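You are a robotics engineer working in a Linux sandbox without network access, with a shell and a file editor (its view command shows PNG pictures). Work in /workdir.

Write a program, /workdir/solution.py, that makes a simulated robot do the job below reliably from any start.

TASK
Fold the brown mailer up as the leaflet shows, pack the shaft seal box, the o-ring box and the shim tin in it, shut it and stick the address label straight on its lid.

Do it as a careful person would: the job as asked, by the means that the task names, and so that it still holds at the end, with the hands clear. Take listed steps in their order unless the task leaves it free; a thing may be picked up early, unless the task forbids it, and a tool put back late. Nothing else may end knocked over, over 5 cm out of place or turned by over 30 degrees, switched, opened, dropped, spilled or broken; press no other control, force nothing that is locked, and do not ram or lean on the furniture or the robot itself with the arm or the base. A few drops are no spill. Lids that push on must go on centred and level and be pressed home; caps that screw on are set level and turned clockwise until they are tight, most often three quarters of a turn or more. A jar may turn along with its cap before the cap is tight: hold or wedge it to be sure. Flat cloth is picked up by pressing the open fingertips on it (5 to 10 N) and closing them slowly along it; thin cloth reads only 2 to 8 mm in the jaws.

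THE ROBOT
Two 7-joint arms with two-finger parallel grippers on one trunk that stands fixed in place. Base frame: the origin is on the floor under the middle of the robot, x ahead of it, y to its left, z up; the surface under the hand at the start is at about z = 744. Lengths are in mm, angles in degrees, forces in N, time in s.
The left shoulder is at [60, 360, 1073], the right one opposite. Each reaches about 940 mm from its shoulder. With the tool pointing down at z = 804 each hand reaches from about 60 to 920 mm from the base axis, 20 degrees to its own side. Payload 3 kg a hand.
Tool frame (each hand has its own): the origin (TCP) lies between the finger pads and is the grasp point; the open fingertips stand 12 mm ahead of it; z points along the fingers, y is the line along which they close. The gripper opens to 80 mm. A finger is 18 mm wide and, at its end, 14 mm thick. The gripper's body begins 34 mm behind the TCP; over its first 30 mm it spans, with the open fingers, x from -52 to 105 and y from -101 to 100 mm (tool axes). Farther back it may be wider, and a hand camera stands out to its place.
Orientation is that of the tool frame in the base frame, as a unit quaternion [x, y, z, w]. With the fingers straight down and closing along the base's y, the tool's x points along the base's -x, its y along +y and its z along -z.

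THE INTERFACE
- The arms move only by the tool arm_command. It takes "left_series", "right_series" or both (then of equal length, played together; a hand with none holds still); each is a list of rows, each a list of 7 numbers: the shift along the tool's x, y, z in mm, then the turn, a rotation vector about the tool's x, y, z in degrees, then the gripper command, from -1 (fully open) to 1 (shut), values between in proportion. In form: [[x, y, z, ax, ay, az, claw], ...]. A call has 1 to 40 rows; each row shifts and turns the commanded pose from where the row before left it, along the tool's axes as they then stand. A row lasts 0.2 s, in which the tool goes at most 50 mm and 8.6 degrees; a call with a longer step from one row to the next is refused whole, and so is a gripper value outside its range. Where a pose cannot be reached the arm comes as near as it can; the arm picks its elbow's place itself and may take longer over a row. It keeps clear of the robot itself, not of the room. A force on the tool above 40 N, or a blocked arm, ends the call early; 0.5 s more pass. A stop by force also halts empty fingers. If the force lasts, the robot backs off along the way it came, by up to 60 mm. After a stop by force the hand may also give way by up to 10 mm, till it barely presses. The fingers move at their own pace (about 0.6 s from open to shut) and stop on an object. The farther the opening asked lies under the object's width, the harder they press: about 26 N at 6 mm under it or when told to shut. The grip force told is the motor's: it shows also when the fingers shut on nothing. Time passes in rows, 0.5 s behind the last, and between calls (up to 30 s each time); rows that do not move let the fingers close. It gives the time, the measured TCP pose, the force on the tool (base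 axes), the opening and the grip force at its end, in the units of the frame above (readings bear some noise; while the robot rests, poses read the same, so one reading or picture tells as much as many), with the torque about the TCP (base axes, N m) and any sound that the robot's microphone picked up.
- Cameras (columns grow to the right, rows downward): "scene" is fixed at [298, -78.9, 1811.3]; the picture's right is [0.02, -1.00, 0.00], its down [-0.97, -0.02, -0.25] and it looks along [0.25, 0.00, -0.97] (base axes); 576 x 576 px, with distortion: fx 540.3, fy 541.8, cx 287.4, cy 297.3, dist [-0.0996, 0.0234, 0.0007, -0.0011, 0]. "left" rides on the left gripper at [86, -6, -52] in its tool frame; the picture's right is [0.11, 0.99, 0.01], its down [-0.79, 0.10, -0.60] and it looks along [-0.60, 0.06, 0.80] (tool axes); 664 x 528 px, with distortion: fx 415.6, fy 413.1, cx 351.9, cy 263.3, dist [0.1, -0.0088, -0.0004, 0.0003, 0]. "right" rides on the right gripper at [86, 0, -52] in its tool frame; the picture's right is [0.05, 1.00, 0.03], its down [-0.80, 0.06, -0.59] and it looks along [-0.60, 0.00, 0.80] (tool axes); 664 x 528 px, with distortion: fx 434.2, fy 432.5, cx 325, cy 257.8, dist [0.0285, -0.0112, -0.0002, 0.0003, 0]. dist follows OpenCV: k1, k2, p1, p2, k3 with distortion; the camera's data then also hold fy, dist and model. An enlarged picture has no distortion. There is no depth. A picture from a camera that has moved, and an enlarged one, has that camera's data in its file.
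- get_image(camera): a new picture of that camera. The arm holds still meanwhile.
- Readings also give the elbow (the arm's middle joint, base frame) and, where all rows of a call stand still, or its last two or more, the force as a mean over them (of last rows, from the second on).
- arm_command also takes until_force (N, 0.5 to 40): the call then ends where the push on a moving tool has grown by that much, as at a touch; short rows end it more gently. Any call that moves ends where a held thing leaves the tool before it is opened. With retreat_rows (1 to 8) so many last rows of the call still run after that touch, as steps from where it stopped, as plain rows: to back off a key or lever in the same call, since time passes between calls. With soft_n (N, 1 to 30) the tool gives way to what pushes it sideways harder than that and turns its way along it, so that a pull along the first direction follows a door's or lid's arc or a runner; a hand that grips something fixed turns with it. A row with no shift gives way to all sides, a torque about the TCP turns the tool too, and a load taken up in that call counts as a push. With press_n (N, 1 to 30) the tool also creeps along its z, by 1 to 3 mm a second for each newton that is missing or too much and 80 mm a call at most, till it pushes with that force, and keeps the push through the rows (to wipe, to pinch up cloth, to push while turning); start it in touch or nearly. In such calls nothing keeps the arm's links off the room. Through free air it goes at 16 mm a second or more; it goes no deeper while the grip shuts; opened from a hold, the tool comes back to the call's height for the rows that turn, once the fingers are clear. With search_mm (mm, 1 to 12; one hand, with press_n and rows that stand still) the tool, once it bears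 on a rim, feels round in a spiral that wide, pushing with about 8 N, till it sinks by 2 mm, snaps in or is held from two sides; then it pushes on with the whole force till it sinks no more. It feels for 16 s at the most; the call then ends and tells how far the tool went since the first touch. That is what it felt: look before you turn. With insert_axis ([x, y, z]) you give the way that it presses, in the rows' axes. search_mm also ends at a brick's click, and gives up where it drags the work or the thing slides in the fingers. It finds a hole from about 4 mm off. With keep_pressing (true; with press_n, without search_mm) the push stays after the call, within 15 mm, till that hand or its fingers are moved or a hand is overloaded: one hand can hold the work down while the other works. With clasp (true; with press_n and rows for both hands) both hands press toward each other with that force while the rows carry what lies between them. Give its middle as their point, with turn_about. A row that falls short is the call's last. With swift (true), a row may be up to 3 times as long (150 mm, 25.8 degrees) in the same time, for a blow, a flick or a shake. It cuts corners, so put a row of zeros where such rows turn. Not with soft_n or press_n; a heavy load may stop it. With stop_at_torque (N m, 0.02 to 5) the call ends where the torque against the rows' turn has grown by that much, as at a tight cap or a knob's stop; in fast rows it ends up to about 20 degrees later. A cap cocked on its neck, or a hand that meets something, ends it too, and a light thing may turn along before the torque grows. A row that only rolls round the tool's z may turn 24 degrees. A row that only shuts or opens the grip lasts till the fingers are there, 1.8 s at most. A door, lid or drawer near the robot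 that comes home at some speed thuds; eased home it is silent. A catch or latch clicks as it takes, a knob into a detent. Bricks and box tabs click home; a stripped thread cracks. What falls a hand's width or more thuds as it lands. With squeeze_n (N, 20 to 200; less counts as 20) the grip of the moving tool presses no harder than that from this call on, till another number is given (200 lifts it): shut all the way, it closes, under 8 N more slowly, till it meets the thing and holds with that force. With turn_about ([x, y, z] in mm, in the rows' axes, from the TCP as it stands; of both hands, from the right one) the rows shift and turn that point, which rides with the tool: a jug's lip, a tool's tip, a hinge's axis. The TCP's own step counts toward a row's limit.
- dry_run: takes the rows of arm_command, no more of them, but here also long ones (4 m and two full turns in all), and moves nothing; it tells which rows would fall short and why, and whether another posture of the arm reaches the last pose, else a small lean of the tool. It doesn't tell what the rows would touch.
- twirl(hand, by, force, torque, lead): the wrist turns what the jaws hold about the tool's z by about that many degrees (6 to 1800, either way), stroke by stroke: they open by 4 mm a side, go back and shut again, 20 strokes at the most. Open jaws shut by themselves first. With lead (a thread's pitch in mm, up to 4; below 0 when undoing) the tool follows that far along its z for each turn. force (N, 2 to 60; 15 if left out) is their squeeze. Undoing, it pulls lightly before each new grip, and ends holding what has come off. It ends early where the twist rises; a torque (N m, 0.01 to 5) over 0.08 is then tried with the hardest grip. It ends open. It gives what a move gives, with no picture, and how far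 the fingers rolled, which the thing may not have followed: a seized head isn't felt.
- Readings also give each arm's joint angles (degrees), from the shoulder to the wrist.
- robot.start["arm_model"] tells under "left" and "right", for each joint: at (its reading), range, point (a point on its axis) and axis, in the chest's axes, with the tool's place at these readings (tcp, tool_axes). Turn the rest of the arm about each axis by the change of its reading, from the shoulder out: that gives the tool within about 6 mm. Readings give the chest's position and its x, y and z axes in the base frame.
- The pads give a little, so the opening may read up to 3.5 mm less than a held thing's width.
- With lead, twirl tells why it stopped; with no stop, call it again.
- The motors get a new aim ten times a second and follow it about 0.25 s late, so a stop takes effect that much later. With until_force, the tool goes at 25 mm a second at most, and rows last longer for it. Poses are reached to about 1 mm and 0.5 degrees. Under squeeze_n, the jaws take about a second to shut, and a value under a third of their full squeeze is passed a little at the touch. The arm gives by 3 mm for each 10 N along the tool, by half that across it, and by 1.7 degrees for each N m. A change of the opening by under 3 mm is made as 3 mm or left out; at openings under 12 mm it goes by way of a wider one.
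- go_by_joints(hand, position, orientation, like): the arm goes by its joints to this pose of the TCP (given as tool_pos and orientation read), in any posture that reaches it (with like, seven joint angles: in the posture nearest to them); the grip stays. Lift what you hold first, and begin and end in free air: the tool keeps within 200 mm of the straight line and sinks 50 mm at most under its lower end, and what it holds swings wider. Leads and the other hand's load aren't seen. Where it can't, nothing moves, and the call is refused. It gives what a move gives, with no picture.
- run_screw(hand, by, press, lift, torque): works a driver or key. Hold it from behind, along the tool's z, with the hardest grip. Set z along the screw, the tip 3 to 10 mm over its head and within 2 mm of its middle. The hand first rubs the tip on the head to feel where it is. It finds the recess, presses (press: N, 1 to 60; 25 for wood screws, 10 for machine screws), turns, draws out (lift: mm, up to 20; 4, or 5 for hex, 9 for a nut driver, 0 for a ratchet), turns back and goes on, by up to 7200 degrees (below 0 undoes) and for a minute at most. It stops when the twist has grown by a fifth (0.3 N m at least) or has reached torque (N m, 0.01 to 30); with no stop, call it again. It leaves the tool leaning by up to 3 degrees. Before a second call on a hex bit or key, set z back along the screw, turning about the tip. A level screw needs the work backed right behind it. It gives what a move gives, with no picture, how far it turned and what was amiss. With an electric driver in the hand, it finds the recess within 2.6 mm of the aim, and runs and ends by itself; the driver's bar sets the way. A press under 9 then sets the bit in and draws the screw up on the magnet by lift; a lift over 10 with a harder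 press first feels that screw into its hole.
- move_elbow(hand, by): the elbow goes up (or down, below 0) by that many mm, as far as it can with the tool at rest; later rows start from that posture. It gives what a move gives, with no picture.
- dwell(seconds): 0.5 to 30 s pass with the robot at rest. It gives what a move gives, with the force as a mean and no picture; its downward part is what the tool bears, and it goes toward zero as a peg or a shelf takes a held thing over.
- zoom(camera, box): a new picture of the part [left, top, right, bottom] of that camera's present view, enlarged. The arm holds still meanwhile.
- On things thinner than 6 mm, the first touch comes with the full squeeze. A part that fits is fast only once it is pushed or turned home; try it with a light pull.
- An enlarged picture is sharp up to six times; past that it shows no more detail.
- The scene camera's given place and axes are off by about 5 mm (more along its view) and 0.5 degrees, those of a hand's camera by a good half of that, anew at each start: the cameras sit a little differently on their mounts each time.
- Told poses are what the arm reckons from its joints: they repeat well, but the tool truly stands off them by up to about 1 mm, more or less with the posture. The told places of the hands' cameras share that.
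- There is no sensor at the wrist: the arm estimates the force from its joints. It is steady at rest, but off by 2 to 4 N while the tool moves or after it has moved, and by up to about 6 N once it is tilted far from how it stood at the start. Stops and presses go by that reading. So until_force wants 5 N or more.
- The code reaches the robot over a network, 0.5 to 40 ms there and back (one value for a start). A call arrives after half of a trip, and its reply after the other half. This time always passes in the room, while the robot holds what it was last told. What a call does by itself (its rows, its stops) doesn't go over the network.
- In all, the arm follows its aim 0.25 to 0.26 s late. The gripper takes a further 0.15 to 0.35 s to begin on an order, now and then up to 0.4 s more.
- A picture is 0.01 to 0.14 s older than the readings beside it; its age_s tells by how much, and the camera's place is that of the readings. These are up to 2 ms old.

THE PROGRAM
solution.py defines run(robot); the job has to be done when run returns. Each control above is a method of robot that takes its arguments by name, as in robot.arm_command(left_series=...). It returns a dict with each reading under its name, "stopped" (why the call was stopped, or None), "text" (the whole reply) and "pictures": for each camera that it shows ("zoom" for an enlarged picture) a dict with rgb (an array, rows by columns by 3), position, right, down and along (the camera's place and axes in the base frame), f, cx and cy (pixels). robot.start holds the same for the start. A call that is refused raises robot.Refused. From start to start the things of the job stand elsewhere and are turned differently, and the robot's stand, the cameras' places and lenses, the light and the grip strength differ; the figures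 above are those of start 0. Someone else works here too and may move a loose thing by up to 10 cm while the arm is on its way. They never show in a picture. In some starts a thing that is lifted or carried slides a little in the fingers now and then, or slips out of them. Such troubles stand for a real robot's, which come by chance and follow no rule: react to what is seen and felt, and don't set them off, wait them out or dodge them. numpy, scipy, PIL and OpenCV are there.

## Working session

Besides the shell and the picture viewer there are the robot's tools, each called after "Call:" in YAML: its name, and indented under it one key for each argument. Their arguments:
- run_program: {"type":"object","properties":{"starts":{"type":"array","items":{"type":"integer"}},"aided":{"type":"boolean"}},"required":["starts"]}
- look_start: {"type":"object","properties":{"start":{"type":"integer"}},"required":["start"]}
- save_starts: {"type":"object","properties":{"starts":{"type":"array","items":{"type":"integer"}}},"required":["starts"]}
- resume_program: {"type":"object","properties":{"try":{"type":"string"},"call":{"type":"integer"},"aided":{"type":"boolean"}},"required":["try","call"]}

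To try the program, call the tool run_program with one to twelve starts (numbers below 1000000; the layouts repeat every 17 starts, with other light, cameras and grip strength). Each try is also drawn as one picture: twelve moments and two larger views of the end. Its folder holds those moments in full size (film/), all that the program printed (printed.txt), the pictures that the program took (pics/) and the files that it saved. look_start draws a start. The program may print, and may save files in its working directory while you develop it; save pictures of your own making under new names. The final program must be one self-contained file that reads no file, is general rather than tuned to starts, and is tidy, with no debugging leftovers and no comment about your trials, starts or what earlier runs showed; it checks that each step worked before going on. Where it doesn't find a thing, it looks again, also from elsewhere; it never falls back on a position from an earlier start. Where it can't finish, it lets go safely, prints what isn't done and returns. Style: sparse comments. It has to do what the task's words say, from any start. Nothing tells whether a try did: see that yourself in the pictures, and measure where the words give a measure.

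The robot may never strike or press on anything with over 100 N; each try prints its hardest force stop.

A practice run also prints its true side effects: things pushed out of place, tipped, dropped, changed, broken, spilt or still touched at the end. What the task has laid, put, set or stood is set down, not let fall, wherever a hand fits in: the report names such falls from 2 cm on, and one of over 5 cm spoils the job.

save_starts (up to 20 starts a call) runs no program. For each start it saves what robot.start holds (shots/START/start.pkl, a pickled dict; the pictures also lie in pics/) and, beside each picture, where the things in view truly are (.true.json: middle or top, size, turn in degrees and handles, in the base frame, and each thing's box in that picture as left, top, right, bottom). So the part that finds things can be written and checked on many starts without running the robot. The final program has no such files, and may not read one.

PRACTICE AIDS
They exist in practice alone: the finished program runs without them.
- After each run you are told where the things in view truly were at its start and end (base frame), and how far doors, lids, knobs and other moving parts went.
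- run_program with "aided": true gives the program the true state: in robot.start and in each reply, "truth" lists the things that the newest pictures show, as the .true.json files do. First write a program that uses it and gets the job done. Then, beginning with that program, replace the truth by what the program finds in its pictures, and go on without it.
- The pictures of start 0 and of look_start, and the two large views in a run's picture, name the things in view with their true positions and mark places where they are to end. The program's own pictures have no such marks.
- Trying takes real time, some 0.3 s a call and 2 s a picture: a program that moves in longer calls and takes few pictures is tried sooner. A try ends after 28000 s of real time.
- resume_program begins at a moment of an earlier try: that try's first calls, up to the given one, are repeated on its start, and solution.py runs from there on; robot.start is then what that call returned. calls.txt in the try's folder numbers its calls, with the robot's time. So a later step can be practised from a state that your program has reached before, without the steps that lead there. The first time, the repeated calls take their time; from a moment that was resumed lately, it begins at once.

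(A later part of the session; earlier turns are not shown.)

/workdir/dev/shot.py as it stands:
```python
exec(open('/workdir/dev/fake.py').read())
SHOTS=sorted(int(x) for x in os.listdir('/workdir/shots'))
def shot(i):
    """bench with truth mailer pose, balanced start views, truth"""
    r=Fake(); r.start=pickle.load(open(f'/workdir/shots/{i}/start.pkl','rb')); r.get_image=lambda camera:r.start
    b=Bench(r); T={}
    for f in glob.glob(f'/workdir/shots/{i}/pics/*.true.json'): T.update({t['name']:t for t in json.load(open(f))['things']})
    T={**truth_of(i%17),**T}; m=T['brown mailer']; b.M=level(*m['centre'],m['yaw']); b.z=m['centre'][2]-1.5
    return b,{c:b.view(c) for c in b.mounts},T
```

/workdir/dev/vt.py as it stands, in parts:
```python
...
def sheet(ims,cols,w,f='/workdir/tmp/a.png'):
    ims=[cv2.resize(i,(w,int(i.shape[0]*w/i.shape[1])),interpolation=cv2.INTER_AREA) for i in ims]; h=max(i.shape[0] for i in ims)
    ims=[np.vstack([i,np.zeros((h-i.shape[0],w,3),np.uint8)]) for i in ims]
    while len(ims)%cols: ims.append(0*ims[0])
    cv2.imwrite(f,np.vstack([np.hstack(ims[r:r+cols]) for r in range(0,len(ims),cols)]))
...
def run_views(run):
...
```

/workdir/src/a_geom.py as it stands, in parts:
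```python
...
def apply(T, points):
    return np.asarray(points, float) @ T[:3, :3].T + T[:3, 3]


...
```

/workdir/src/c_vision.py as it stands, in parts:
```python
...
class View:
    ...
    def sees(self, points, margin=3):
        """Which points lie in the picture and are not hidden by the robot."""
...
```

View /workdir/tmp/a.png

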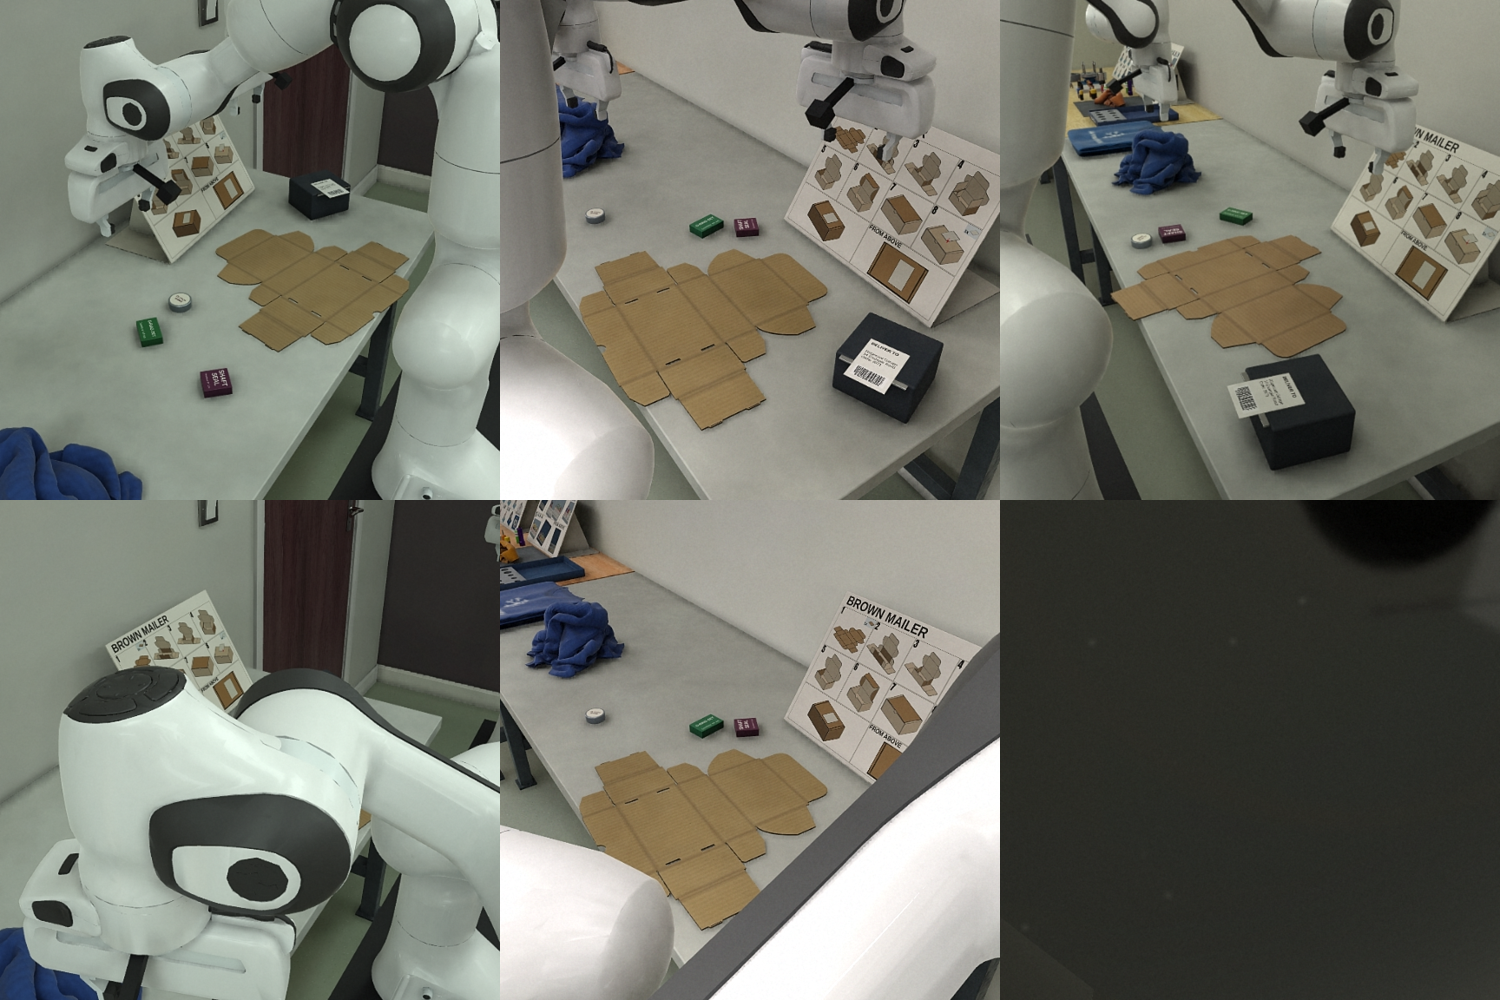

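```bash
cd /workdir && for r in runs/122*; do echo -n "${r#*start}: "; grep -o "look [0-9.,]*" $r/log.txt | awk '{n=split($2,a,","); m=0; for(i=1;i<=n;i++) if(a[i]>m) m=a[i]; print m}' | sort | head -4 | tr '\n' ' '; echo " ERR:$(grep -c 'ERR' $r/log.txt) bad:$(grep look $r/log.txt | grep -c '!') trouble:$(grep -c '!!' $r/log.txt)"; done; cat > tmp/mask.py <<'EOF'
exec(open('/workdir/dev/shot.py').read())
ims=[]
for run,k in (('122_start1055',0),('122_start830012',0),('122_start1015',0),('122_start1058',0),('122_start1024',3),('122_start1038',5),('122_start700007',8),('122_start1092',12)):
    V,d=run_views(run); v=[V[x['n']] for x in [x for x in d['views'] if x['camera']=='scene'][2+k:3+k]][0]
    uv=np.dstack(np.meshgrid(*map(np.arange,v.size))); P_=apply(v.C,1000*np.dstack([(uv-v.centre)/v.f,np.ones(uv.shape[:2])]))
    im=np.clip(v.rgb*130,0,255).astype(np.uint8)[...,::-1].copy(); im[~v.sees(P_),2]=255; ims.append(im)
sheet(ims,4,400)
EOF
OMP_NUM_THREADS=1 python3 tmp/mask.py
```

```text
1000: 0.78 0.79 0.86 0.86  ERR:2 bad:4 trouble:0
1015: 0.76 0.77 0.79 0.81  ERR:5 bad:5 trouble:3
1024: 0.75 0.78 0.82 0.83  ERR:5 bad:2 trouble:0
1038: 0.78 0.87 0.89 0.89  ERR:2 bad:2 trouble:0
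1039: 0.64 0.84 0.87 0.88  ERR:19 bad:15 trouble:1
1055:  ERR:0 bad:0 trouble:3
1058: 0.76 0.78 0.81 0.87  ERR:8 bad:4 trouble:2
1080: 0.65 0.69 0.72 0.74  ERR:10 bad:0 trouble:2
1092: 0.86 0.87 0.88 0.91  ERR:4 bad:0 trouble:0
700004: 0.88 0.90 0.90 0.91  ERR:3 bad:2 trouble:1
700007: 0.89 0.90 0.92 0.93  ERR:4 bad:0 trouble:0
830012: 0.79 0.80 0.81 0.88  ERR:4 bad:4 trouble:3
```

View /workdir/tmp/a.png

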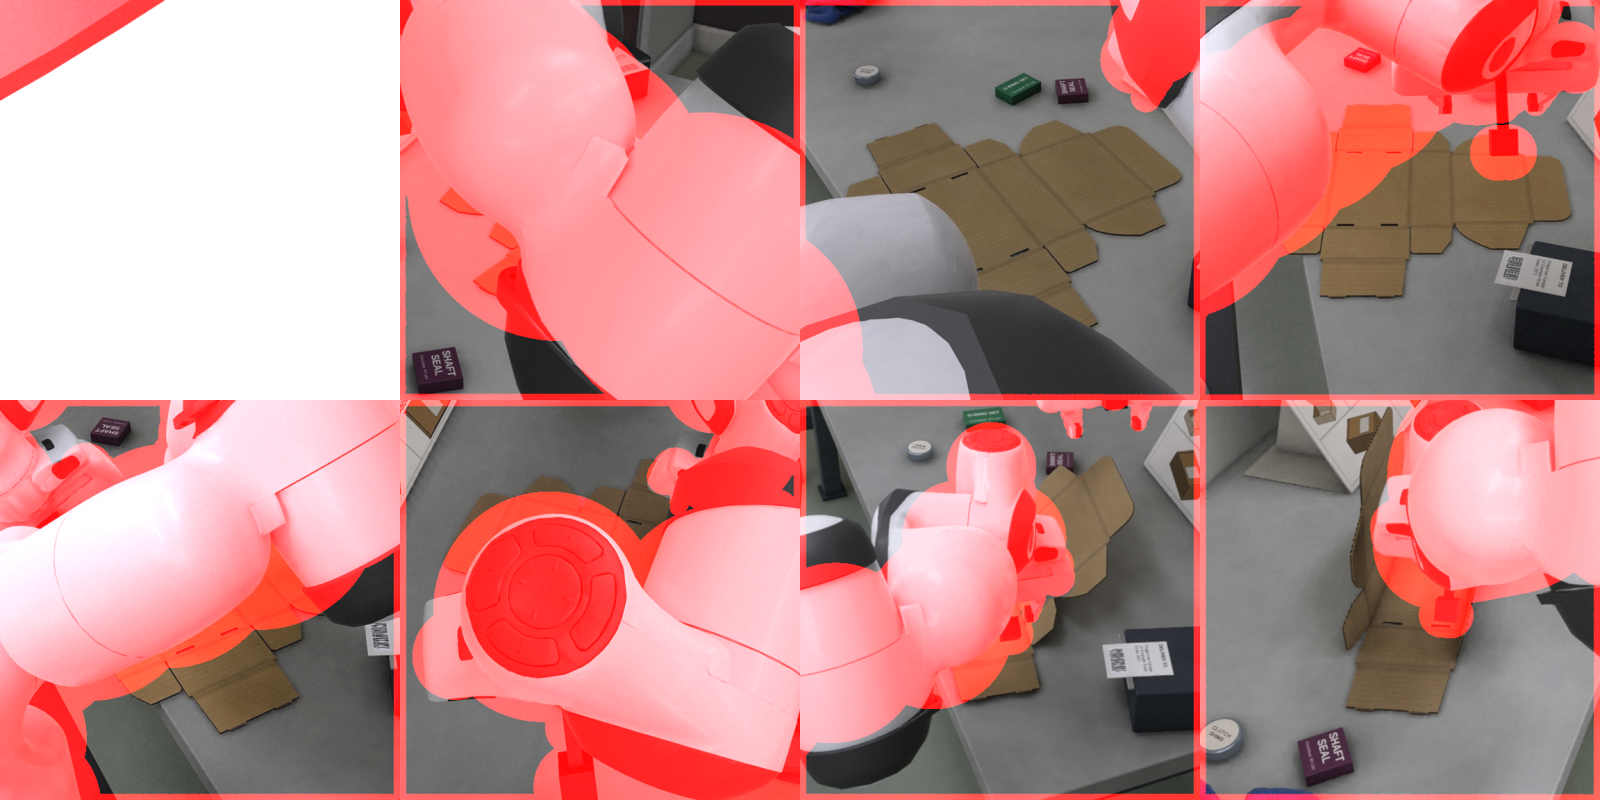

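```bash
cd /workdir && wc -l src/*.py && cat src/e_bench.py
```

```text
  211 src/a_geom.py
  296 src/b_arms.py
  257 src/c_vision.py
  361 src/d_scripts.py
  525 src/e_bench.py
  399 src/f_job.py
 2049 total


# ---------------------------------------------------------------- the bench

class Thing:
    """A part or the label: its size and, once it is found, the pose of the middle of its underside."""

    def __init__(self, name, colour, size, spread, period):
        self.name, self.colour, self.spread, self.period = name, colour, spread, period
        self.size = self.usual = np.array(size, float)
        self.T = self.grip = None

    def outline(self, size, T):
        length, width, height = size
        if self.period:
            return [(block(length, width, 0, height), T)]
        return [(disc(0.87 * width, -0.2, 0), up(T, height))]

    def body(self):
        length, width, height = self.size
        return [(block(length, width, 0, height, 20) if self.period else disc(width, 0, height), self.T)]

    def find(self, views, around, span, behind=(), lift=0.3, least=0.5):
        """Looks for it within `span` of a point of the surface that it lies on; the first view leads.

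        Tells the share of its outline that is seen, or 0 if that is nowhere above `least`.
        """
        top = self.size[2] * Z
        yaws = np.arange(0, self.period or 1, 10)
        best = 0
        for score, guess in search(views[0], self.colour, self.outline(self.size, pose(-top)), around + top,
                                   span, yaws, 2, 8 if self.period else 4, 5):
            x, share, count = fit(views, self.colour, lambda x: self.outline(x[4:], level(*x[:4])),
                                  np.r_[guess[:3] - top, guess[3], self.usual], np.r_[9, 9, lift, 15, self.spread],
                                  (8, 5, 3, 2), behind)
            if score > 0.1 and count > 25 and share > max(best, least) and (np.abs(x[4:] - self.usual) < 10).all():
                best, self.T, self.size = share, level(*x[:4]), x[4:]
            if best > 0.75:
                break
        return best


class Bench:
    """What is known of the work place, and the ways to look at it and to get about in it."""

    MIDDLE, SPAN = np.array([580.0, 50, 0]), (420, 650)

    def __init__(self, robot):
        self.robot, self.arms = robot, Arms(robot)
        self.mounts = {camera: np.zeros(6) for camera in ("scene", *HANDS)}
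        self.white = {}
        self.scene = View("scene", robot.start["pictures"]["scene"], np.zeros(6), np.zeros((0, 4)))
        self.z, self.M, self.table = 744.0, None, None
        self.felt = {}  # how much higher than z each hand feels the table
        self.folds = {name: 0.0 for name in list(PANELS)[1:]}
        self.doubtful = {}  # the ranges of folds that may be far from where they were last seen
        self.parts = [Thing("shaft seal box", purpleness, (51, 51, 18), (3, 3, 0.7), 90),
                      Thing("o-ring box", greenness, (69, 45, 17), (4, 3, 0.7), 180),
                      Thing("shim tin", tinness, (47, 47, 17), (3, 3, 0.7), 0)]
        self.loose, self.carried = list(self.parts), None
        self.label = Thing("address label", paleness, (60, 85, 0.2), (0.7, 0.7, 0.001), 180)

    def mailer(self):
        return [] if self.M is None else mailer_body(self.M, self.folds)

    def part_bodies(self, but=None):
        return [slab for part in self.loose if part.T is not None and part is not but for slab in part.body()]

    def screens(self):
        return self.mailer() + [self.arms.fixtures["leaflet"]]

    def depth(self, points):
        return apply(inv(self.table), points)[..., 0]

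    # Looking

    def view(self, camera, around=None, radius=290):
        if camera == "scene" and around is not None:
            uv = self.scene.project(around + radius * np.vstack([np.eye(3), -X, -Y]) * [1, 1, 0.7])
            side = min(np.ptp(uv, axis=0).max() + 10, self.scene.size.min())
            corner = np.clip((uv.min(0) + uv.max(0) - side) / 2, 0, self.scene.size - side).astype(int)
            box = np.r_[corner, corner + int(side)].tolist()
            picture = self.robot.zoom(camera=camera, box=box)["pictures"]["zoom"]
        else:
            picture = self.robot.get_image(camera=camera)["pictures"][camera]
        view = View(camera, picture, self.mounts[camera], np.vstack([self.arms.balls(h)[0] for h in HANDS]))
        if camera in self.white:
            view.rgb /= self.white[camera]
        else:
            self.balance(view)
        return view

    def balance(self, view):
        bare = np.array([(x, y, self.z) for x in range(440, 740, 12) for y in range(-250, 600, 12)])
        colour = view.usual_colour(bare[~view.covered(self.mailer(), bare, True)])
        self.white[view.camera] = self.white.get(view.camera, 1) * colour
        view.rgb /= colour

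    def overview(self):
        for h in HANDS:
            s = OUTWARD[h]
            self.travel(h, hand((480, 480 * s, 1070), (-0.8, 0.6 * s)))
        self.arms.move({h: [hand((200, 760 * s, 1070), (-0.34, 0.94 * s))] for h, s in OUTWARD.items()})
        view = self.view("scene")
        self.arms.move({h: [hand((480, 480 * s, 1070), (-0.5, 0.87 * s))] for h, s in OUTWARD.items()})
        return view

    def search_mailer(self, view):
        (score, x), = search(view, brownness, mailer_body(pose(), self.folds), self.MIDDLE + (self.z + 1.5) * Z,
                             np.add(self.SPAN, 100), np.arange(-180, 180, 4), 5, 20)
        return level(*x) if score > 0.35 else None

    def fit_mailer(self, views, M, folds):
        names = list(self.folds)

        def build(x):
            return mailer_body(level(x[0], x[1], self.z + 1.5, x[2]), dict(zip(names, x[3:])))

        spread = [3 if abs(folds[name]) > 3 else 0.6 for name in names]
        x, share, count = fit(views, brownness, build, [*M[:2, 3], yaw_of(M), *folds.values()], [20, 20, 10, *spread],
                              behind=[*self.part_bodies(), *self.arms.fixtures.values()])
        return share * min(1, count / 80), level(x[0], x[1], self.z + 1.5, x[2]), dict(zip(names, x[3:]))

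    def explain(self, views, M, folds, doubtful):
        """Fits the mailer with these folds, and again if other angles of the doubtful ones look likelier."""
        first = share, M, folds = self.fit_mailer(views, M, folds)
        for name, (low, high) in doubtful.items():
            angle = scan(views, M, folds, name, np.r_[folds[name], np.arange(low, high, 4)])
            if abs(angle - folds[name]) > 5:
                folds = {**folds, name: angle}
        second = first if folds is first[2] else self.fit_mailer(views, M, folds)
        return second if second[0] > share - 0.015 else first

    def look(self, *mishaps):
        """Brings the mailer's pose and folds up to date; each mishap gives other folds that it may have."""
        views = [self.view(camera, apply(self.M, (0, 60, 0))) for camera in self.mounts]
        fits = [self.explain(views, self.M, {**self.folds, **other}, self.doubtful) for other in ({}, *mishaps)]
        if max(found[0] for found in fits) < 0.75:
            views.append(self.view("scene"))
            loose = {name: (angle - 40, angle + 41) for name, angle in self.folds.items() if abs(angle) > 3}
            for start in (fits[0][1], self.search_mailer(views[-1])):
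                if start is not None:
                    fits.append(self.explain(views, start, self.folds, {**loose, **self.doubtful}))
        share, M, folds = max(fits, key=lambda found: found[0])
        require(share > 0.45, "the mailer is not seen as expected")
        self.M, self.doubtful = M, {}
        self.folds.update(folds)

    def gaze(self, point, camera, lean, distance):
        """A hand pose from which its camera looks at the point."""
        return hand(point, camera, lean * unit(camera), (86 - 0.5 * distance, 0, 0.866 * distance - 52))

    def peer(self, h, point, camera, lean, distance):
        """A view of the point from a hand that leans about so, as far as that is easy."""
        changes = np.arange(-30, 31, 10)
        poses = np.array([self.gaze(point, camera, lean + change, distance) for change in changes])
        self.travel(h, poses[np.argmin(self.arms.strain({h: poses}, {h: 80})[0] + np.abs(changes) / 10)], 80)
        return self.view(h)

    def ready(self, h):
        centre = self.MIDDLE + self.z * Z if self.M is None else apply(self.M, (0, 40, 30))
        return self.gaze(np.r_[max(centre[0], 520), centre[1:]], (-0.2, OUTWARD[h]), 22, 500)

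    def stand_back(self):
        for h in HANDS:
            self.travel(h, self.ready(h), 80)

    def survey(self):
        first, wide = self.view("scene"), self.overview()
        wide.fill(first)
        self.balance(wide)
        self.M = self.search_mailer(wide)
        for h in HANDS:
            if self.M is None:
                self.M = self.search_mailer(self.peer(h, self.MIDDLE + self.z * Z, (0, OUTWARD[h]), -10, 560))
                self.travel(h, self.ready(h))
        require(self.M is not None, "the blank is not found")
        self.balance(wide)
        self.calibrate(wide)
        self.table = find_table(wide, self.z)
        beyond = self.depth(self.footprint([self.M])[..., :3]).max()
        leaflet, T = find_leaflet(wide, self.table, beyond)
        wall = self.table @ pose((self.depth(T[:3, 3]) + 130) * X)
        self.arms.fixtures.update(leaflet=(leaflet, T), wall=(block(40, 2400, 0, 600, 400), wall))
        self.bare = [wide, self.peer("left", (590, 490, self.z), (-0.7, 0.7), -25, 480)]
        self.stand_back()
        for part in self.parts:
            self.hunt(part, 0, self.bare)
        view = self.hunt(self.label, 75, [wide])
        ends = [view.plan(self.label.T, np.arange(-40, 41, 5), way * np.arange(55, 90, 5))[0] for way in (1, -1)]
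        if np.median(ends[0]) > np.median(ends[1]):
            self.label.T = self.label.T @ level(0, 0, 0, 180)
        self.note_feeder()
        self.first_places = [part.T for part in self.parts]

    def note_feeder(self):
        self.arms.fixtures["feeder"] = (block(122, 122, -75, 2, 50), self.label.T @ pose(39 * Y))
        self.arms.fixtures["label"] = (block(60, 85, -5, 2, 50), self.label.T)

    def calibrate(self, wide):
        """Feels the table's height and fits each camera's offset on its mount to views of the flat blank."""
        centre = apply(self.M, (0, 60, 0))
        self.stand_back()
        views = [wide] + [self.view(camera, centre) for camera in self.mounts]
        for h, s in OUTWARD.items():
            for camera, lean, distance in (((-1, 0), -20, 380), ((0, s), -10, 280), ((0.9, 0.44 * s), -15, 340)):
                views.append(self.peer(h, centre, camera, lean, distance))
            self.travel(h, self.ready(h))

        def mounts(x):
            return dict(zip(self.mounts, x[4:].reshape(3, 6)))

        def match(views, M, leeway=20, tilt=(0, 0, 0)):
            x, share, _ = fit(views, brownness, lambda x: mailer_body(level(*x[:4]), {}),
                              np.r_[M[:3, 3], yaw_of(M), 0, 0, 0, tilt, np.zeros(12)],
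                              np.r_[20, 20, leeway, 10, np.repeat([6, 0.5, 3, 0.3, 3, 0.3], 3)], (20, 10, 4, 2, 2),
                              mounts=mounts)
            return share, level(*x[:4]), mounts(x)

        def adjust(M, leeway):
            tilt = np.degrees(np.cross(sight, unit(apply(inv(wide.told) @ M, (0, 60, 0)))))
            share, *found = match(views, M, leeway, tilt)
            require(share > 0.8, "the views of the blank do not agree")
            self.M, self.mounts = found
            self.z = self.arms.table = self.M[2, 3] - 1.5

        # The hands' cameras are the truer ones: they place the blank first, and the scene camera is aimed by it.
        sight = unit(apply(inv(wide.C), centre))
        guesses = [M for M in (self.M, *map(self.search_mailer, views[2:4])) if M is not None]
        adjust(max((match(views[2:], M) for M in guesses), key=lambda found: found[0])[1], 20)
        spot = hand(apply(self.M, (0, 90, 1.5)), (-1, -1))
        self.travel("right", up(spot, 50), 0)
        rise = self.arms.feel({"right": spot})["right"]
        self.arms.go("right", up(spot, 50), mm=10)
        self.travel("right", self.ready("right"), 80)
        adjust(up(self.M, rise), 0.05)

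    def tour(self):
        """Views of all of the table, each taken only when it is asked for."""
        for h, x, y in (("left", -120, 300), ("left", 130, 300), ("left", 20, 0), ("right", -20, -320)):
            view = self.peer(h, self.MIDDLE + [x, y, self.z], (-1, OUTWARD[h]), -20, 400)
            self.travel(h, self.ready(h))
            yield view
        yield self.overview()

    def hunt(self, thing, height, views=()):
        """Looks for a thing in these views and then in new ones, until it is clearly seen; gives the best view."""
        middle, best, found = self.MIDDLE + (self.z + height) * Z, 0.5, None
        for view in itertools.chain(views, self.tour()):
            if share := thing.find([view], middle, self.SPAN, self.screens(), least=best):
                best, found = share, view
            if best > 0.75:
                break
        require(found, f"the {thing.name} is not found")
        return found

    # Getting about

    def travel(self, h, goal, gap=None, mm=45, tries=3):
        """Takes a hand to a pose in free air, round whatever is in the way."""
        arms, body = self.arms, self.mailer() + self.part_bodies()
        gap = arms.gap[h] if gap is None else gap

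        def escape():
            return (any(arms.unwind(h, T, body) for T in (arms.aim[h], shift(arms.aim[h], 40, 0, 120), self.ready(h)))
                    or arms.unwind(h, self.ready(h), body, stretch=45))

        if arms.chain[h].slack(arms.joints(h)) < 0:
            escape()
        start, ways = arms.aim[h], []
        lifts = [(0, 0), (0, 50), (50, 0), (50, 50), (0, 110), (110, 0)]
        lifts += [(z - np.array([start[2, 3], goal[2, 3]])).clip(0)
                  for z in (max(start[2, 3], goal[2, 3]), self.z + 170, self.z + 290)]
        for rise, fall in lifts:
            a, b = up(start, rise), up(goal, fall)
            ways += [[a, b, goal], [a, *arms.chain[h].curve(arms.joints(h), a, b), b, goal]]
        for rise, fall in lifts[-3:]:
            ways += [[shift(start, x, y * OUTWARD[h], rise), shift(goal, x, y * OUTWARD[h], fall), goal]
                     for x, y in ((60, 0), (-40, 80))]
        ways += [[self.ready(h), goal], [a, self.ready(h), b, goal]]
        ways = [[T for before, T in zip([start] + way, way) if not np.allclose(T, before)] or [goal] for way in ways]
        ways += [[back(start, 50)] + way for way in ways]
        try:
            arms.go(h, arms.choose(h, ways, max(gap, arms.gap[h]), body), gap=gap, mm=mm)
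        except OutOfReach:
            if tries == 1 or not escape():
                raise
            self.travel(h, goal, gap, mm, tries - 1)
        arms.swing_elbow(h, goal)
        arms.unwind(h, goal, body)

    def footprint(self, frames):
        """Points on the mailer at each of the frames. Once both sides stand, its lid needs room to swing back."""
        folds = {**self.folds, "lid": -80, "tuck": 70} if self.folds["rim", -1] > 75 else self.folds
        points = np.vstack([apply(T, slab.edge[::7]) for slab, T in mailer_body(pose(), folds)])
        return np.array([np.c_[apply(M, points), np.zeros(len(points))] for M in frames])

    def rate(self, places, moments):
        """How awkward the moments are with the mailer at each place; the worse places are only rated in part."""
        outline = self.footprint(places)
        floor = np.array([self.depth(apply(M, PANELS["floor"][3].corners)).min() for M in places])
        room = clearance(outline, self.arms.fixtures.values())
        cost = ((25 - room).clip(0) / 4) ** 2 + 6 * (8 - room).clip(0) + ((20 - floor).clip(0) / 6) ** 2
        cost += 1.5 * sum(clearance(outline, part.body()) < 30 for part in self.loose)
        strain, pending = np.zeros(len(places)), np.ones((len(moments), len(places)), bool)
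        while (due := pending & (cost + strain < (cost + strain).min() + 12)).any():
            k = due.sum(1).argmax()
            tools = {h: places[due[k]] @ T for h, T in moments[k][0].items()}
            strain[due[k]] = np.hypot(strain[due[k]], self.arms.strain(tools, moments[k][1])[0])
            pending[k] &= ~due[k]
        return cost + strain

    def best_place(self, moments, places=None):
        if places is None:
            places = [level(x, y, self.z + 1.5, yaw) for x in range(380, 640, 30) for y in range(-110, 340, 30)
                      for yaw in range(-120, -59, 15)] + [self.M]
        places = np.array(places)
        cost = self.rate(places, moments)
        cost += [np.linalg.norm(M[:3, 3] - self.M[:3, 3]) / 100 + (wrap(yaw_of(M) + 90) / 20) ** 2
                 + max(0, M[1, 3] - 220) / 12 - 2 * np.allclose(M, self.M) for M in places]
        return places[cost.argmin()], cost.min()

    def route(self, goal):
        """Poses along which the mailer slides to the goal, clear of the fixtures and on the table."""
        middle = pose(50 * Y)
        a, b = (self.M @ middle)[:3, 3], (goal @ middle)[:3, 3]
        turn = wrap(yaw_of(goal) - yaw_of(self.M))
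        best = (np.inf, None)
        for bulge in [(x, y, 0) for x in range(-90, 91, 30) for y in range(-60, 151, 30)]:
            length = np.linalg.norm(b - a) + 2 * np.linalg.norm(bulge)
            if 0.03 * length > best[0]:
                continue
            frames = [level(*(a + t * (b - a) + np.sin(np.pi * t) * np.array(bulge)),
                            yaw_of(self.M) + turn * t * t * (3 - 2 * t)) @ inv(middle)
                      for t in np.linspace(0, 1, 4 + int(length / 25 + abs(turn) / 6))]
            room = clearance(self.footprint(frames), self.arms.fixtures.values())
            wanted = np.minimum(min(35, room[-1]), room[0] + 4 * np.arange(len(room)))
            brink = 95 - self.depth([apply(M, 50 * Y) for M in frames]).min()
            cost = max(0, (wanted - room).max()) + max(0, brink) + 0.03 * length
            if cost < best[0]:
                best = (cost, frames)
        return np.array(best[1])

    # Handling the parts

    def above(self, T, rise):
        """Raises a pose of the left hand. Near its shoulder the hand also leans out, to spare the elbow."""
        out = (apply(T, -200 * Z) - self.arms.chain["left"].points[0]) * [1, 1, 0]
        lean = np.clip((375 - np.linalg.norm(out)) / 3.3, 0, min(rise / 2.5, 20))
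        return up(hinge(T[:3, 3], np.cross(Z, out), lean) @ T, rise)

    def grasp(self, part, leans):
        """The easiest grip on a part: its cost, the hand's pose, the part's width and the opening."""
        turns = {180: (0, 180), 90: (0, 90, 180, 270), 0: range(0, 360, 20)}[part.period]
        options = []
        choices = [(turn, lean) for turn in turns for lean in leans]
        tools = np.array([part.T @ hand((part.size[2] - 8) * Z, cs(turn), np.multiply(lean, cs(turn)))
                          for turn, lean in choices])
        strains = sum(self.arms.strain({"left": poses}, {"left": 80})[0]
                      for poses in (tools, [self.above(T, 80) for T in tools]))
        for (turn, lean), T, strain in zip(choices, tools, strains):
            width = part.size[0 if part.period and turn % 180 else 1]
            awkward = strain + abs(lean) - T[:3, 0] @ [-1.5, 1, 0]
            for play in (16, 9):
                room = clearance(hand_balls(T[None], width + play), self.mailer() + self.part_bodies(part))[0]
                options.append((awkward + max(0, 6 - room) ** 2 - play / 4, T, width, min(80, width + play)))
        return min(options, key=lambda option: option[0])

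    def pick(self, part, leans=(0,)):
        """Grips a part, unless the mailer leaves no room for the hand; tells whether it did."""
        arms, h, still = self.arms, "left", False
        self.travel("right", self.ready("right"), 80)
        for looks_left in (4, 3, 2, 1, 0):
            _, T, width, gap = self.grasp(part, leans)
            if clearance(hand_balls(np.array([T, self.above(T, 50)]), gap), self.mailer()).min() < -3:
                return False
            if still or not looks_left:
                break
            self.travel(h, self.above(T, 80), 80)
            was = part.T[:3, 3] * [1, 1, 0] + self.z * Z
            if part.find([self.view(h)], was, (170, 170), self.screens()):
                still = np.linalg.norm(part.T[:3, 3] - was) < 15
            else:
                self.hunt(part, 0)
        self.travel(h, self.above(T, 80), gap)
        arms.go(h, [self.above(T, 50), self.above(T, 20)])
        arms.go(h, T, mm=7, deg=3)
        arms.go(h, gap=0, rest=6, squeeze_n=20)
        require(abs(arms.width(h) + 1.5 - width) < 5, f"the {part.name} is not gripped")
        self.carried, part.grip = part, inv(part.T) @ T
        return True

    def bring(self, way, **how):
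        part, width = self.carried, self.arms.width("left")
        self.arms.go("left", way, **how)
        if self.arms.width("left") < width - 6:
            self.release()
            raise Slipped(f"the {part.name} slipped out")

    def release(self):
        self.arms.go("left", gap=self.arms.width("left") + 9, rest=3, squeeze_n=200)
        self.carried = None

    def set_down(self, goal):
        part = self.carried
        start, end = self.arms.aim["left"], goal @ part.grip
        swept = np.c_[np.linspace(start[:2, 3], end[:2, 3], 20), np.tile([self.z + 60, 45], (20, 1))]
        height = max(start[2, 3], end[2, 3] + (30 if clearance(swept[None], self.mailer())[0] > 0 else 90))
        self.bring([self.above(T, height - T[2, 3]) for T in (start, end)] + [up(end, 10)], mm=25)
        self.bring(up(end, 0.5), mm=4)
        self.release()
        part.T = goal
        self.arms.go("left", self.above(end, 70), mm=25)

    def make_room(self, balls, margin):
        """Moves the parts that lie near the balls to free spots on the left."""
        balls = balls.reshape(1, -1, 4)
        unmoved, leans = list(self.loose), (0, 14, -14)
        while blocking := [part for part in unmoved if clearance(balls, part.body())[0] < margin]:
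            part = min(blocking, key=lambda part: self.grasp(part, leans)[0])
            unmoved.remove(part)
            if self.pick(part, leans):
                self.set_down(self.free_spot(part, balls[0], margin))

    def free_spot(self, part, balls, margin):
        spots = np.array([(x, y, self.z) for x in range(320, 800, 20) for y in range(200, 600, 20)])
        spots = spots[self.depth(spots) > 75]
        rings = np.vstack([np.c_[r * np.transpose(cs(np.arange(0, 360, 20))), np.zeros(18)] for r in (35, 70)])
        patch = spots[:, None] + rings
        known = [(Slab([(-60, -60), (60, -60), (60, 60), (-60, 60)], 0, 30, 50), T) for T in self.first_places]
        free = np.zeros(patch.shape[:2], bool)
        for view in self.bare:
            tint = np.log(view.sample(view.rgb, patch))
            plain = (np.abs(tint[..., 1]) < 0.5) & (tint[..., 2] - tint[..., 0] < 0.15)
            free |= view.sees(patch) & (plain | view.covered(known, patch, True))
        cost = 150.0 * (~free).sum(1)
        around = np.c_[spots + 9 * Z, np.full(len(spots), 45)][:, None]
        room = apart(around, balls[None, balls[:, 2] - balls[:, 3] < self.z + 20 + margin])
        cost += 20 * (margin + 5 - room).clip(0) - np.minimum(room, 140) - 0.3 * spots[:, 1]
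        cost += 20 * (32 - clearance(around, self.part_bodies(part) + list(self.arms.fixtures.values()))).clip(0)
        cost += 0.3 * np.linalg.norm(spots - part.T[:3, 3], axis=1)
        carrying = [[pose(t * (spot - part.T[:3, 3])) @ self.arms.aim["left"] for spot in spots] for t in (0.5, 1)]
        for tools in (*carrying, [hand(spot + 50 * Z, (-1, 1)) for spot in spots]):
            cost += 10 * self.arms.strain({"left": tools}, {"left": 80})[0]
        return pose(spots[cost.argmin()], part.T[:3, :3])

    def clear_for(self, route, moments, margin=20):
        hands = [hand_balls((route[-1] @ T)[None], gaps[h])[0] for poses, gaps in moments for h, T in poses.items()]
        outline = self.footprint(route).reshape(-1, 4) + [0, 0, 0, margin - 15]
        shade = [(*apply(route[-1], (x, y, 0)), 100) for x in (-55, 55) for y in range(-20, 161, 45)]
        self.make_room(np.vstack([outline, shade, *hands]), 15)


class Crew:
    """Both hands at work on one side of the mailer: 1 for its right, -1 for its left."""

    def __init__(self, bench, side):
        self.bench, self.side = bench, side
        self.hands = HANDS[::-side]
        self.held = None

    def play(self, script):
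        for role, way, how in script:
            if role is None:
                self.bench.look()
                continue
            how = dict(how)
            frame = self.held if role == HOLDER and self.held is not None else self.bench.M
            way = None if way is None else frame @ mirrored(way, self.side)
            if how.pop("free", False):
                self.held = None
            if how.pop("far", False):
                self.bench.travel(self.hands[role], way[0], **how)
            else:
                self.bench.arms.go(self.hands[role], way, **how)

    def approach(self, grip):
        return key_moments([hold(back(grip, 50), gap=70)], self.side)

    def reach_cost(self, grip):
        return self.bench.rate(self.bench.M[None], self.approach(grip))[0]

    def take(self, grip, script, later=(), press=0, **bent):
        """Takes the mailer at grip() and carries it to where the script and some later moments are easiest."""
        bench, partner = self.bench, Crew(self.bench, -self.side)
        if self.reach_cost(grip()) > partner.reach_cost(grip()) + 8:
            partner.take(grip, [], self.approach(grip()), **bent)
            partner.play(leave(partner.grip))
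            bench.doubtful.update({name: (60, 95) for name in bent})
        moments = key_moments([hold(grip(), gap=0)] + script, self.side)
        place, _ = bench.best_place([*moments, *self.approach(grip()), *later])
        bench.clear_for(bench.route(place), moments)
        self.carry(grip, place)
        bench.folds.update(bent)
        self.play([hold(up(self.grip, -press)), LOOK])

    def carry(self, grip, place):
        bench, holder = self.bench, self.hands[HOLDER]
        self.rest(WORKER)
        self.play([hold(back(grip(), 50), gap=70, far=True), LOOK])
        self.grip, self.front = grip(), bench.folds["front"]
        self.play([hold([back(self.grip, 50), self.grip], mm=25), hold(gap=0, rest=3)])
        require(1 < bench.arms.width(holder) < 14, "the mailer's wall is not gripped")
        self.held = bench.M
        if np.abs(np.concatenate(step(bench.M, place))).max() > 5:
            tools = bench.route(place) @ mirrored(self.grip, self.side)
            bench.arms.go(holder, [*up(tools, 3), tools[-1]], mm=12, deg=3)
            self.held = bench.M = place
            require(bench.arms.width(holder) > 1, "the mailer slipped out")
            self.rest(WORKER)

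    def rest(self, role):
        self.bench.travel(self.hands[role], self.bench.ready(self.hands[role]), 80)

    @contextmanager
    def folding(self, expected, *mishaps):
        """Afterwards, stands back and measures the folds; `expected` gives each one's usual angle and its range."""
        try:
            yield
        finally:
            self.bench.doubtful.update({name: angles[1:] for name, angles in expected.items() if angles[1:]})
        self.bench.folds.update({name: angles[0] for name, angles in expected.items()})
        for role in (WORKER, HOLDER)[:1 if self.held is not None else 2]:
            self.rest(role)
        self.bench.look(*mishaps)
```

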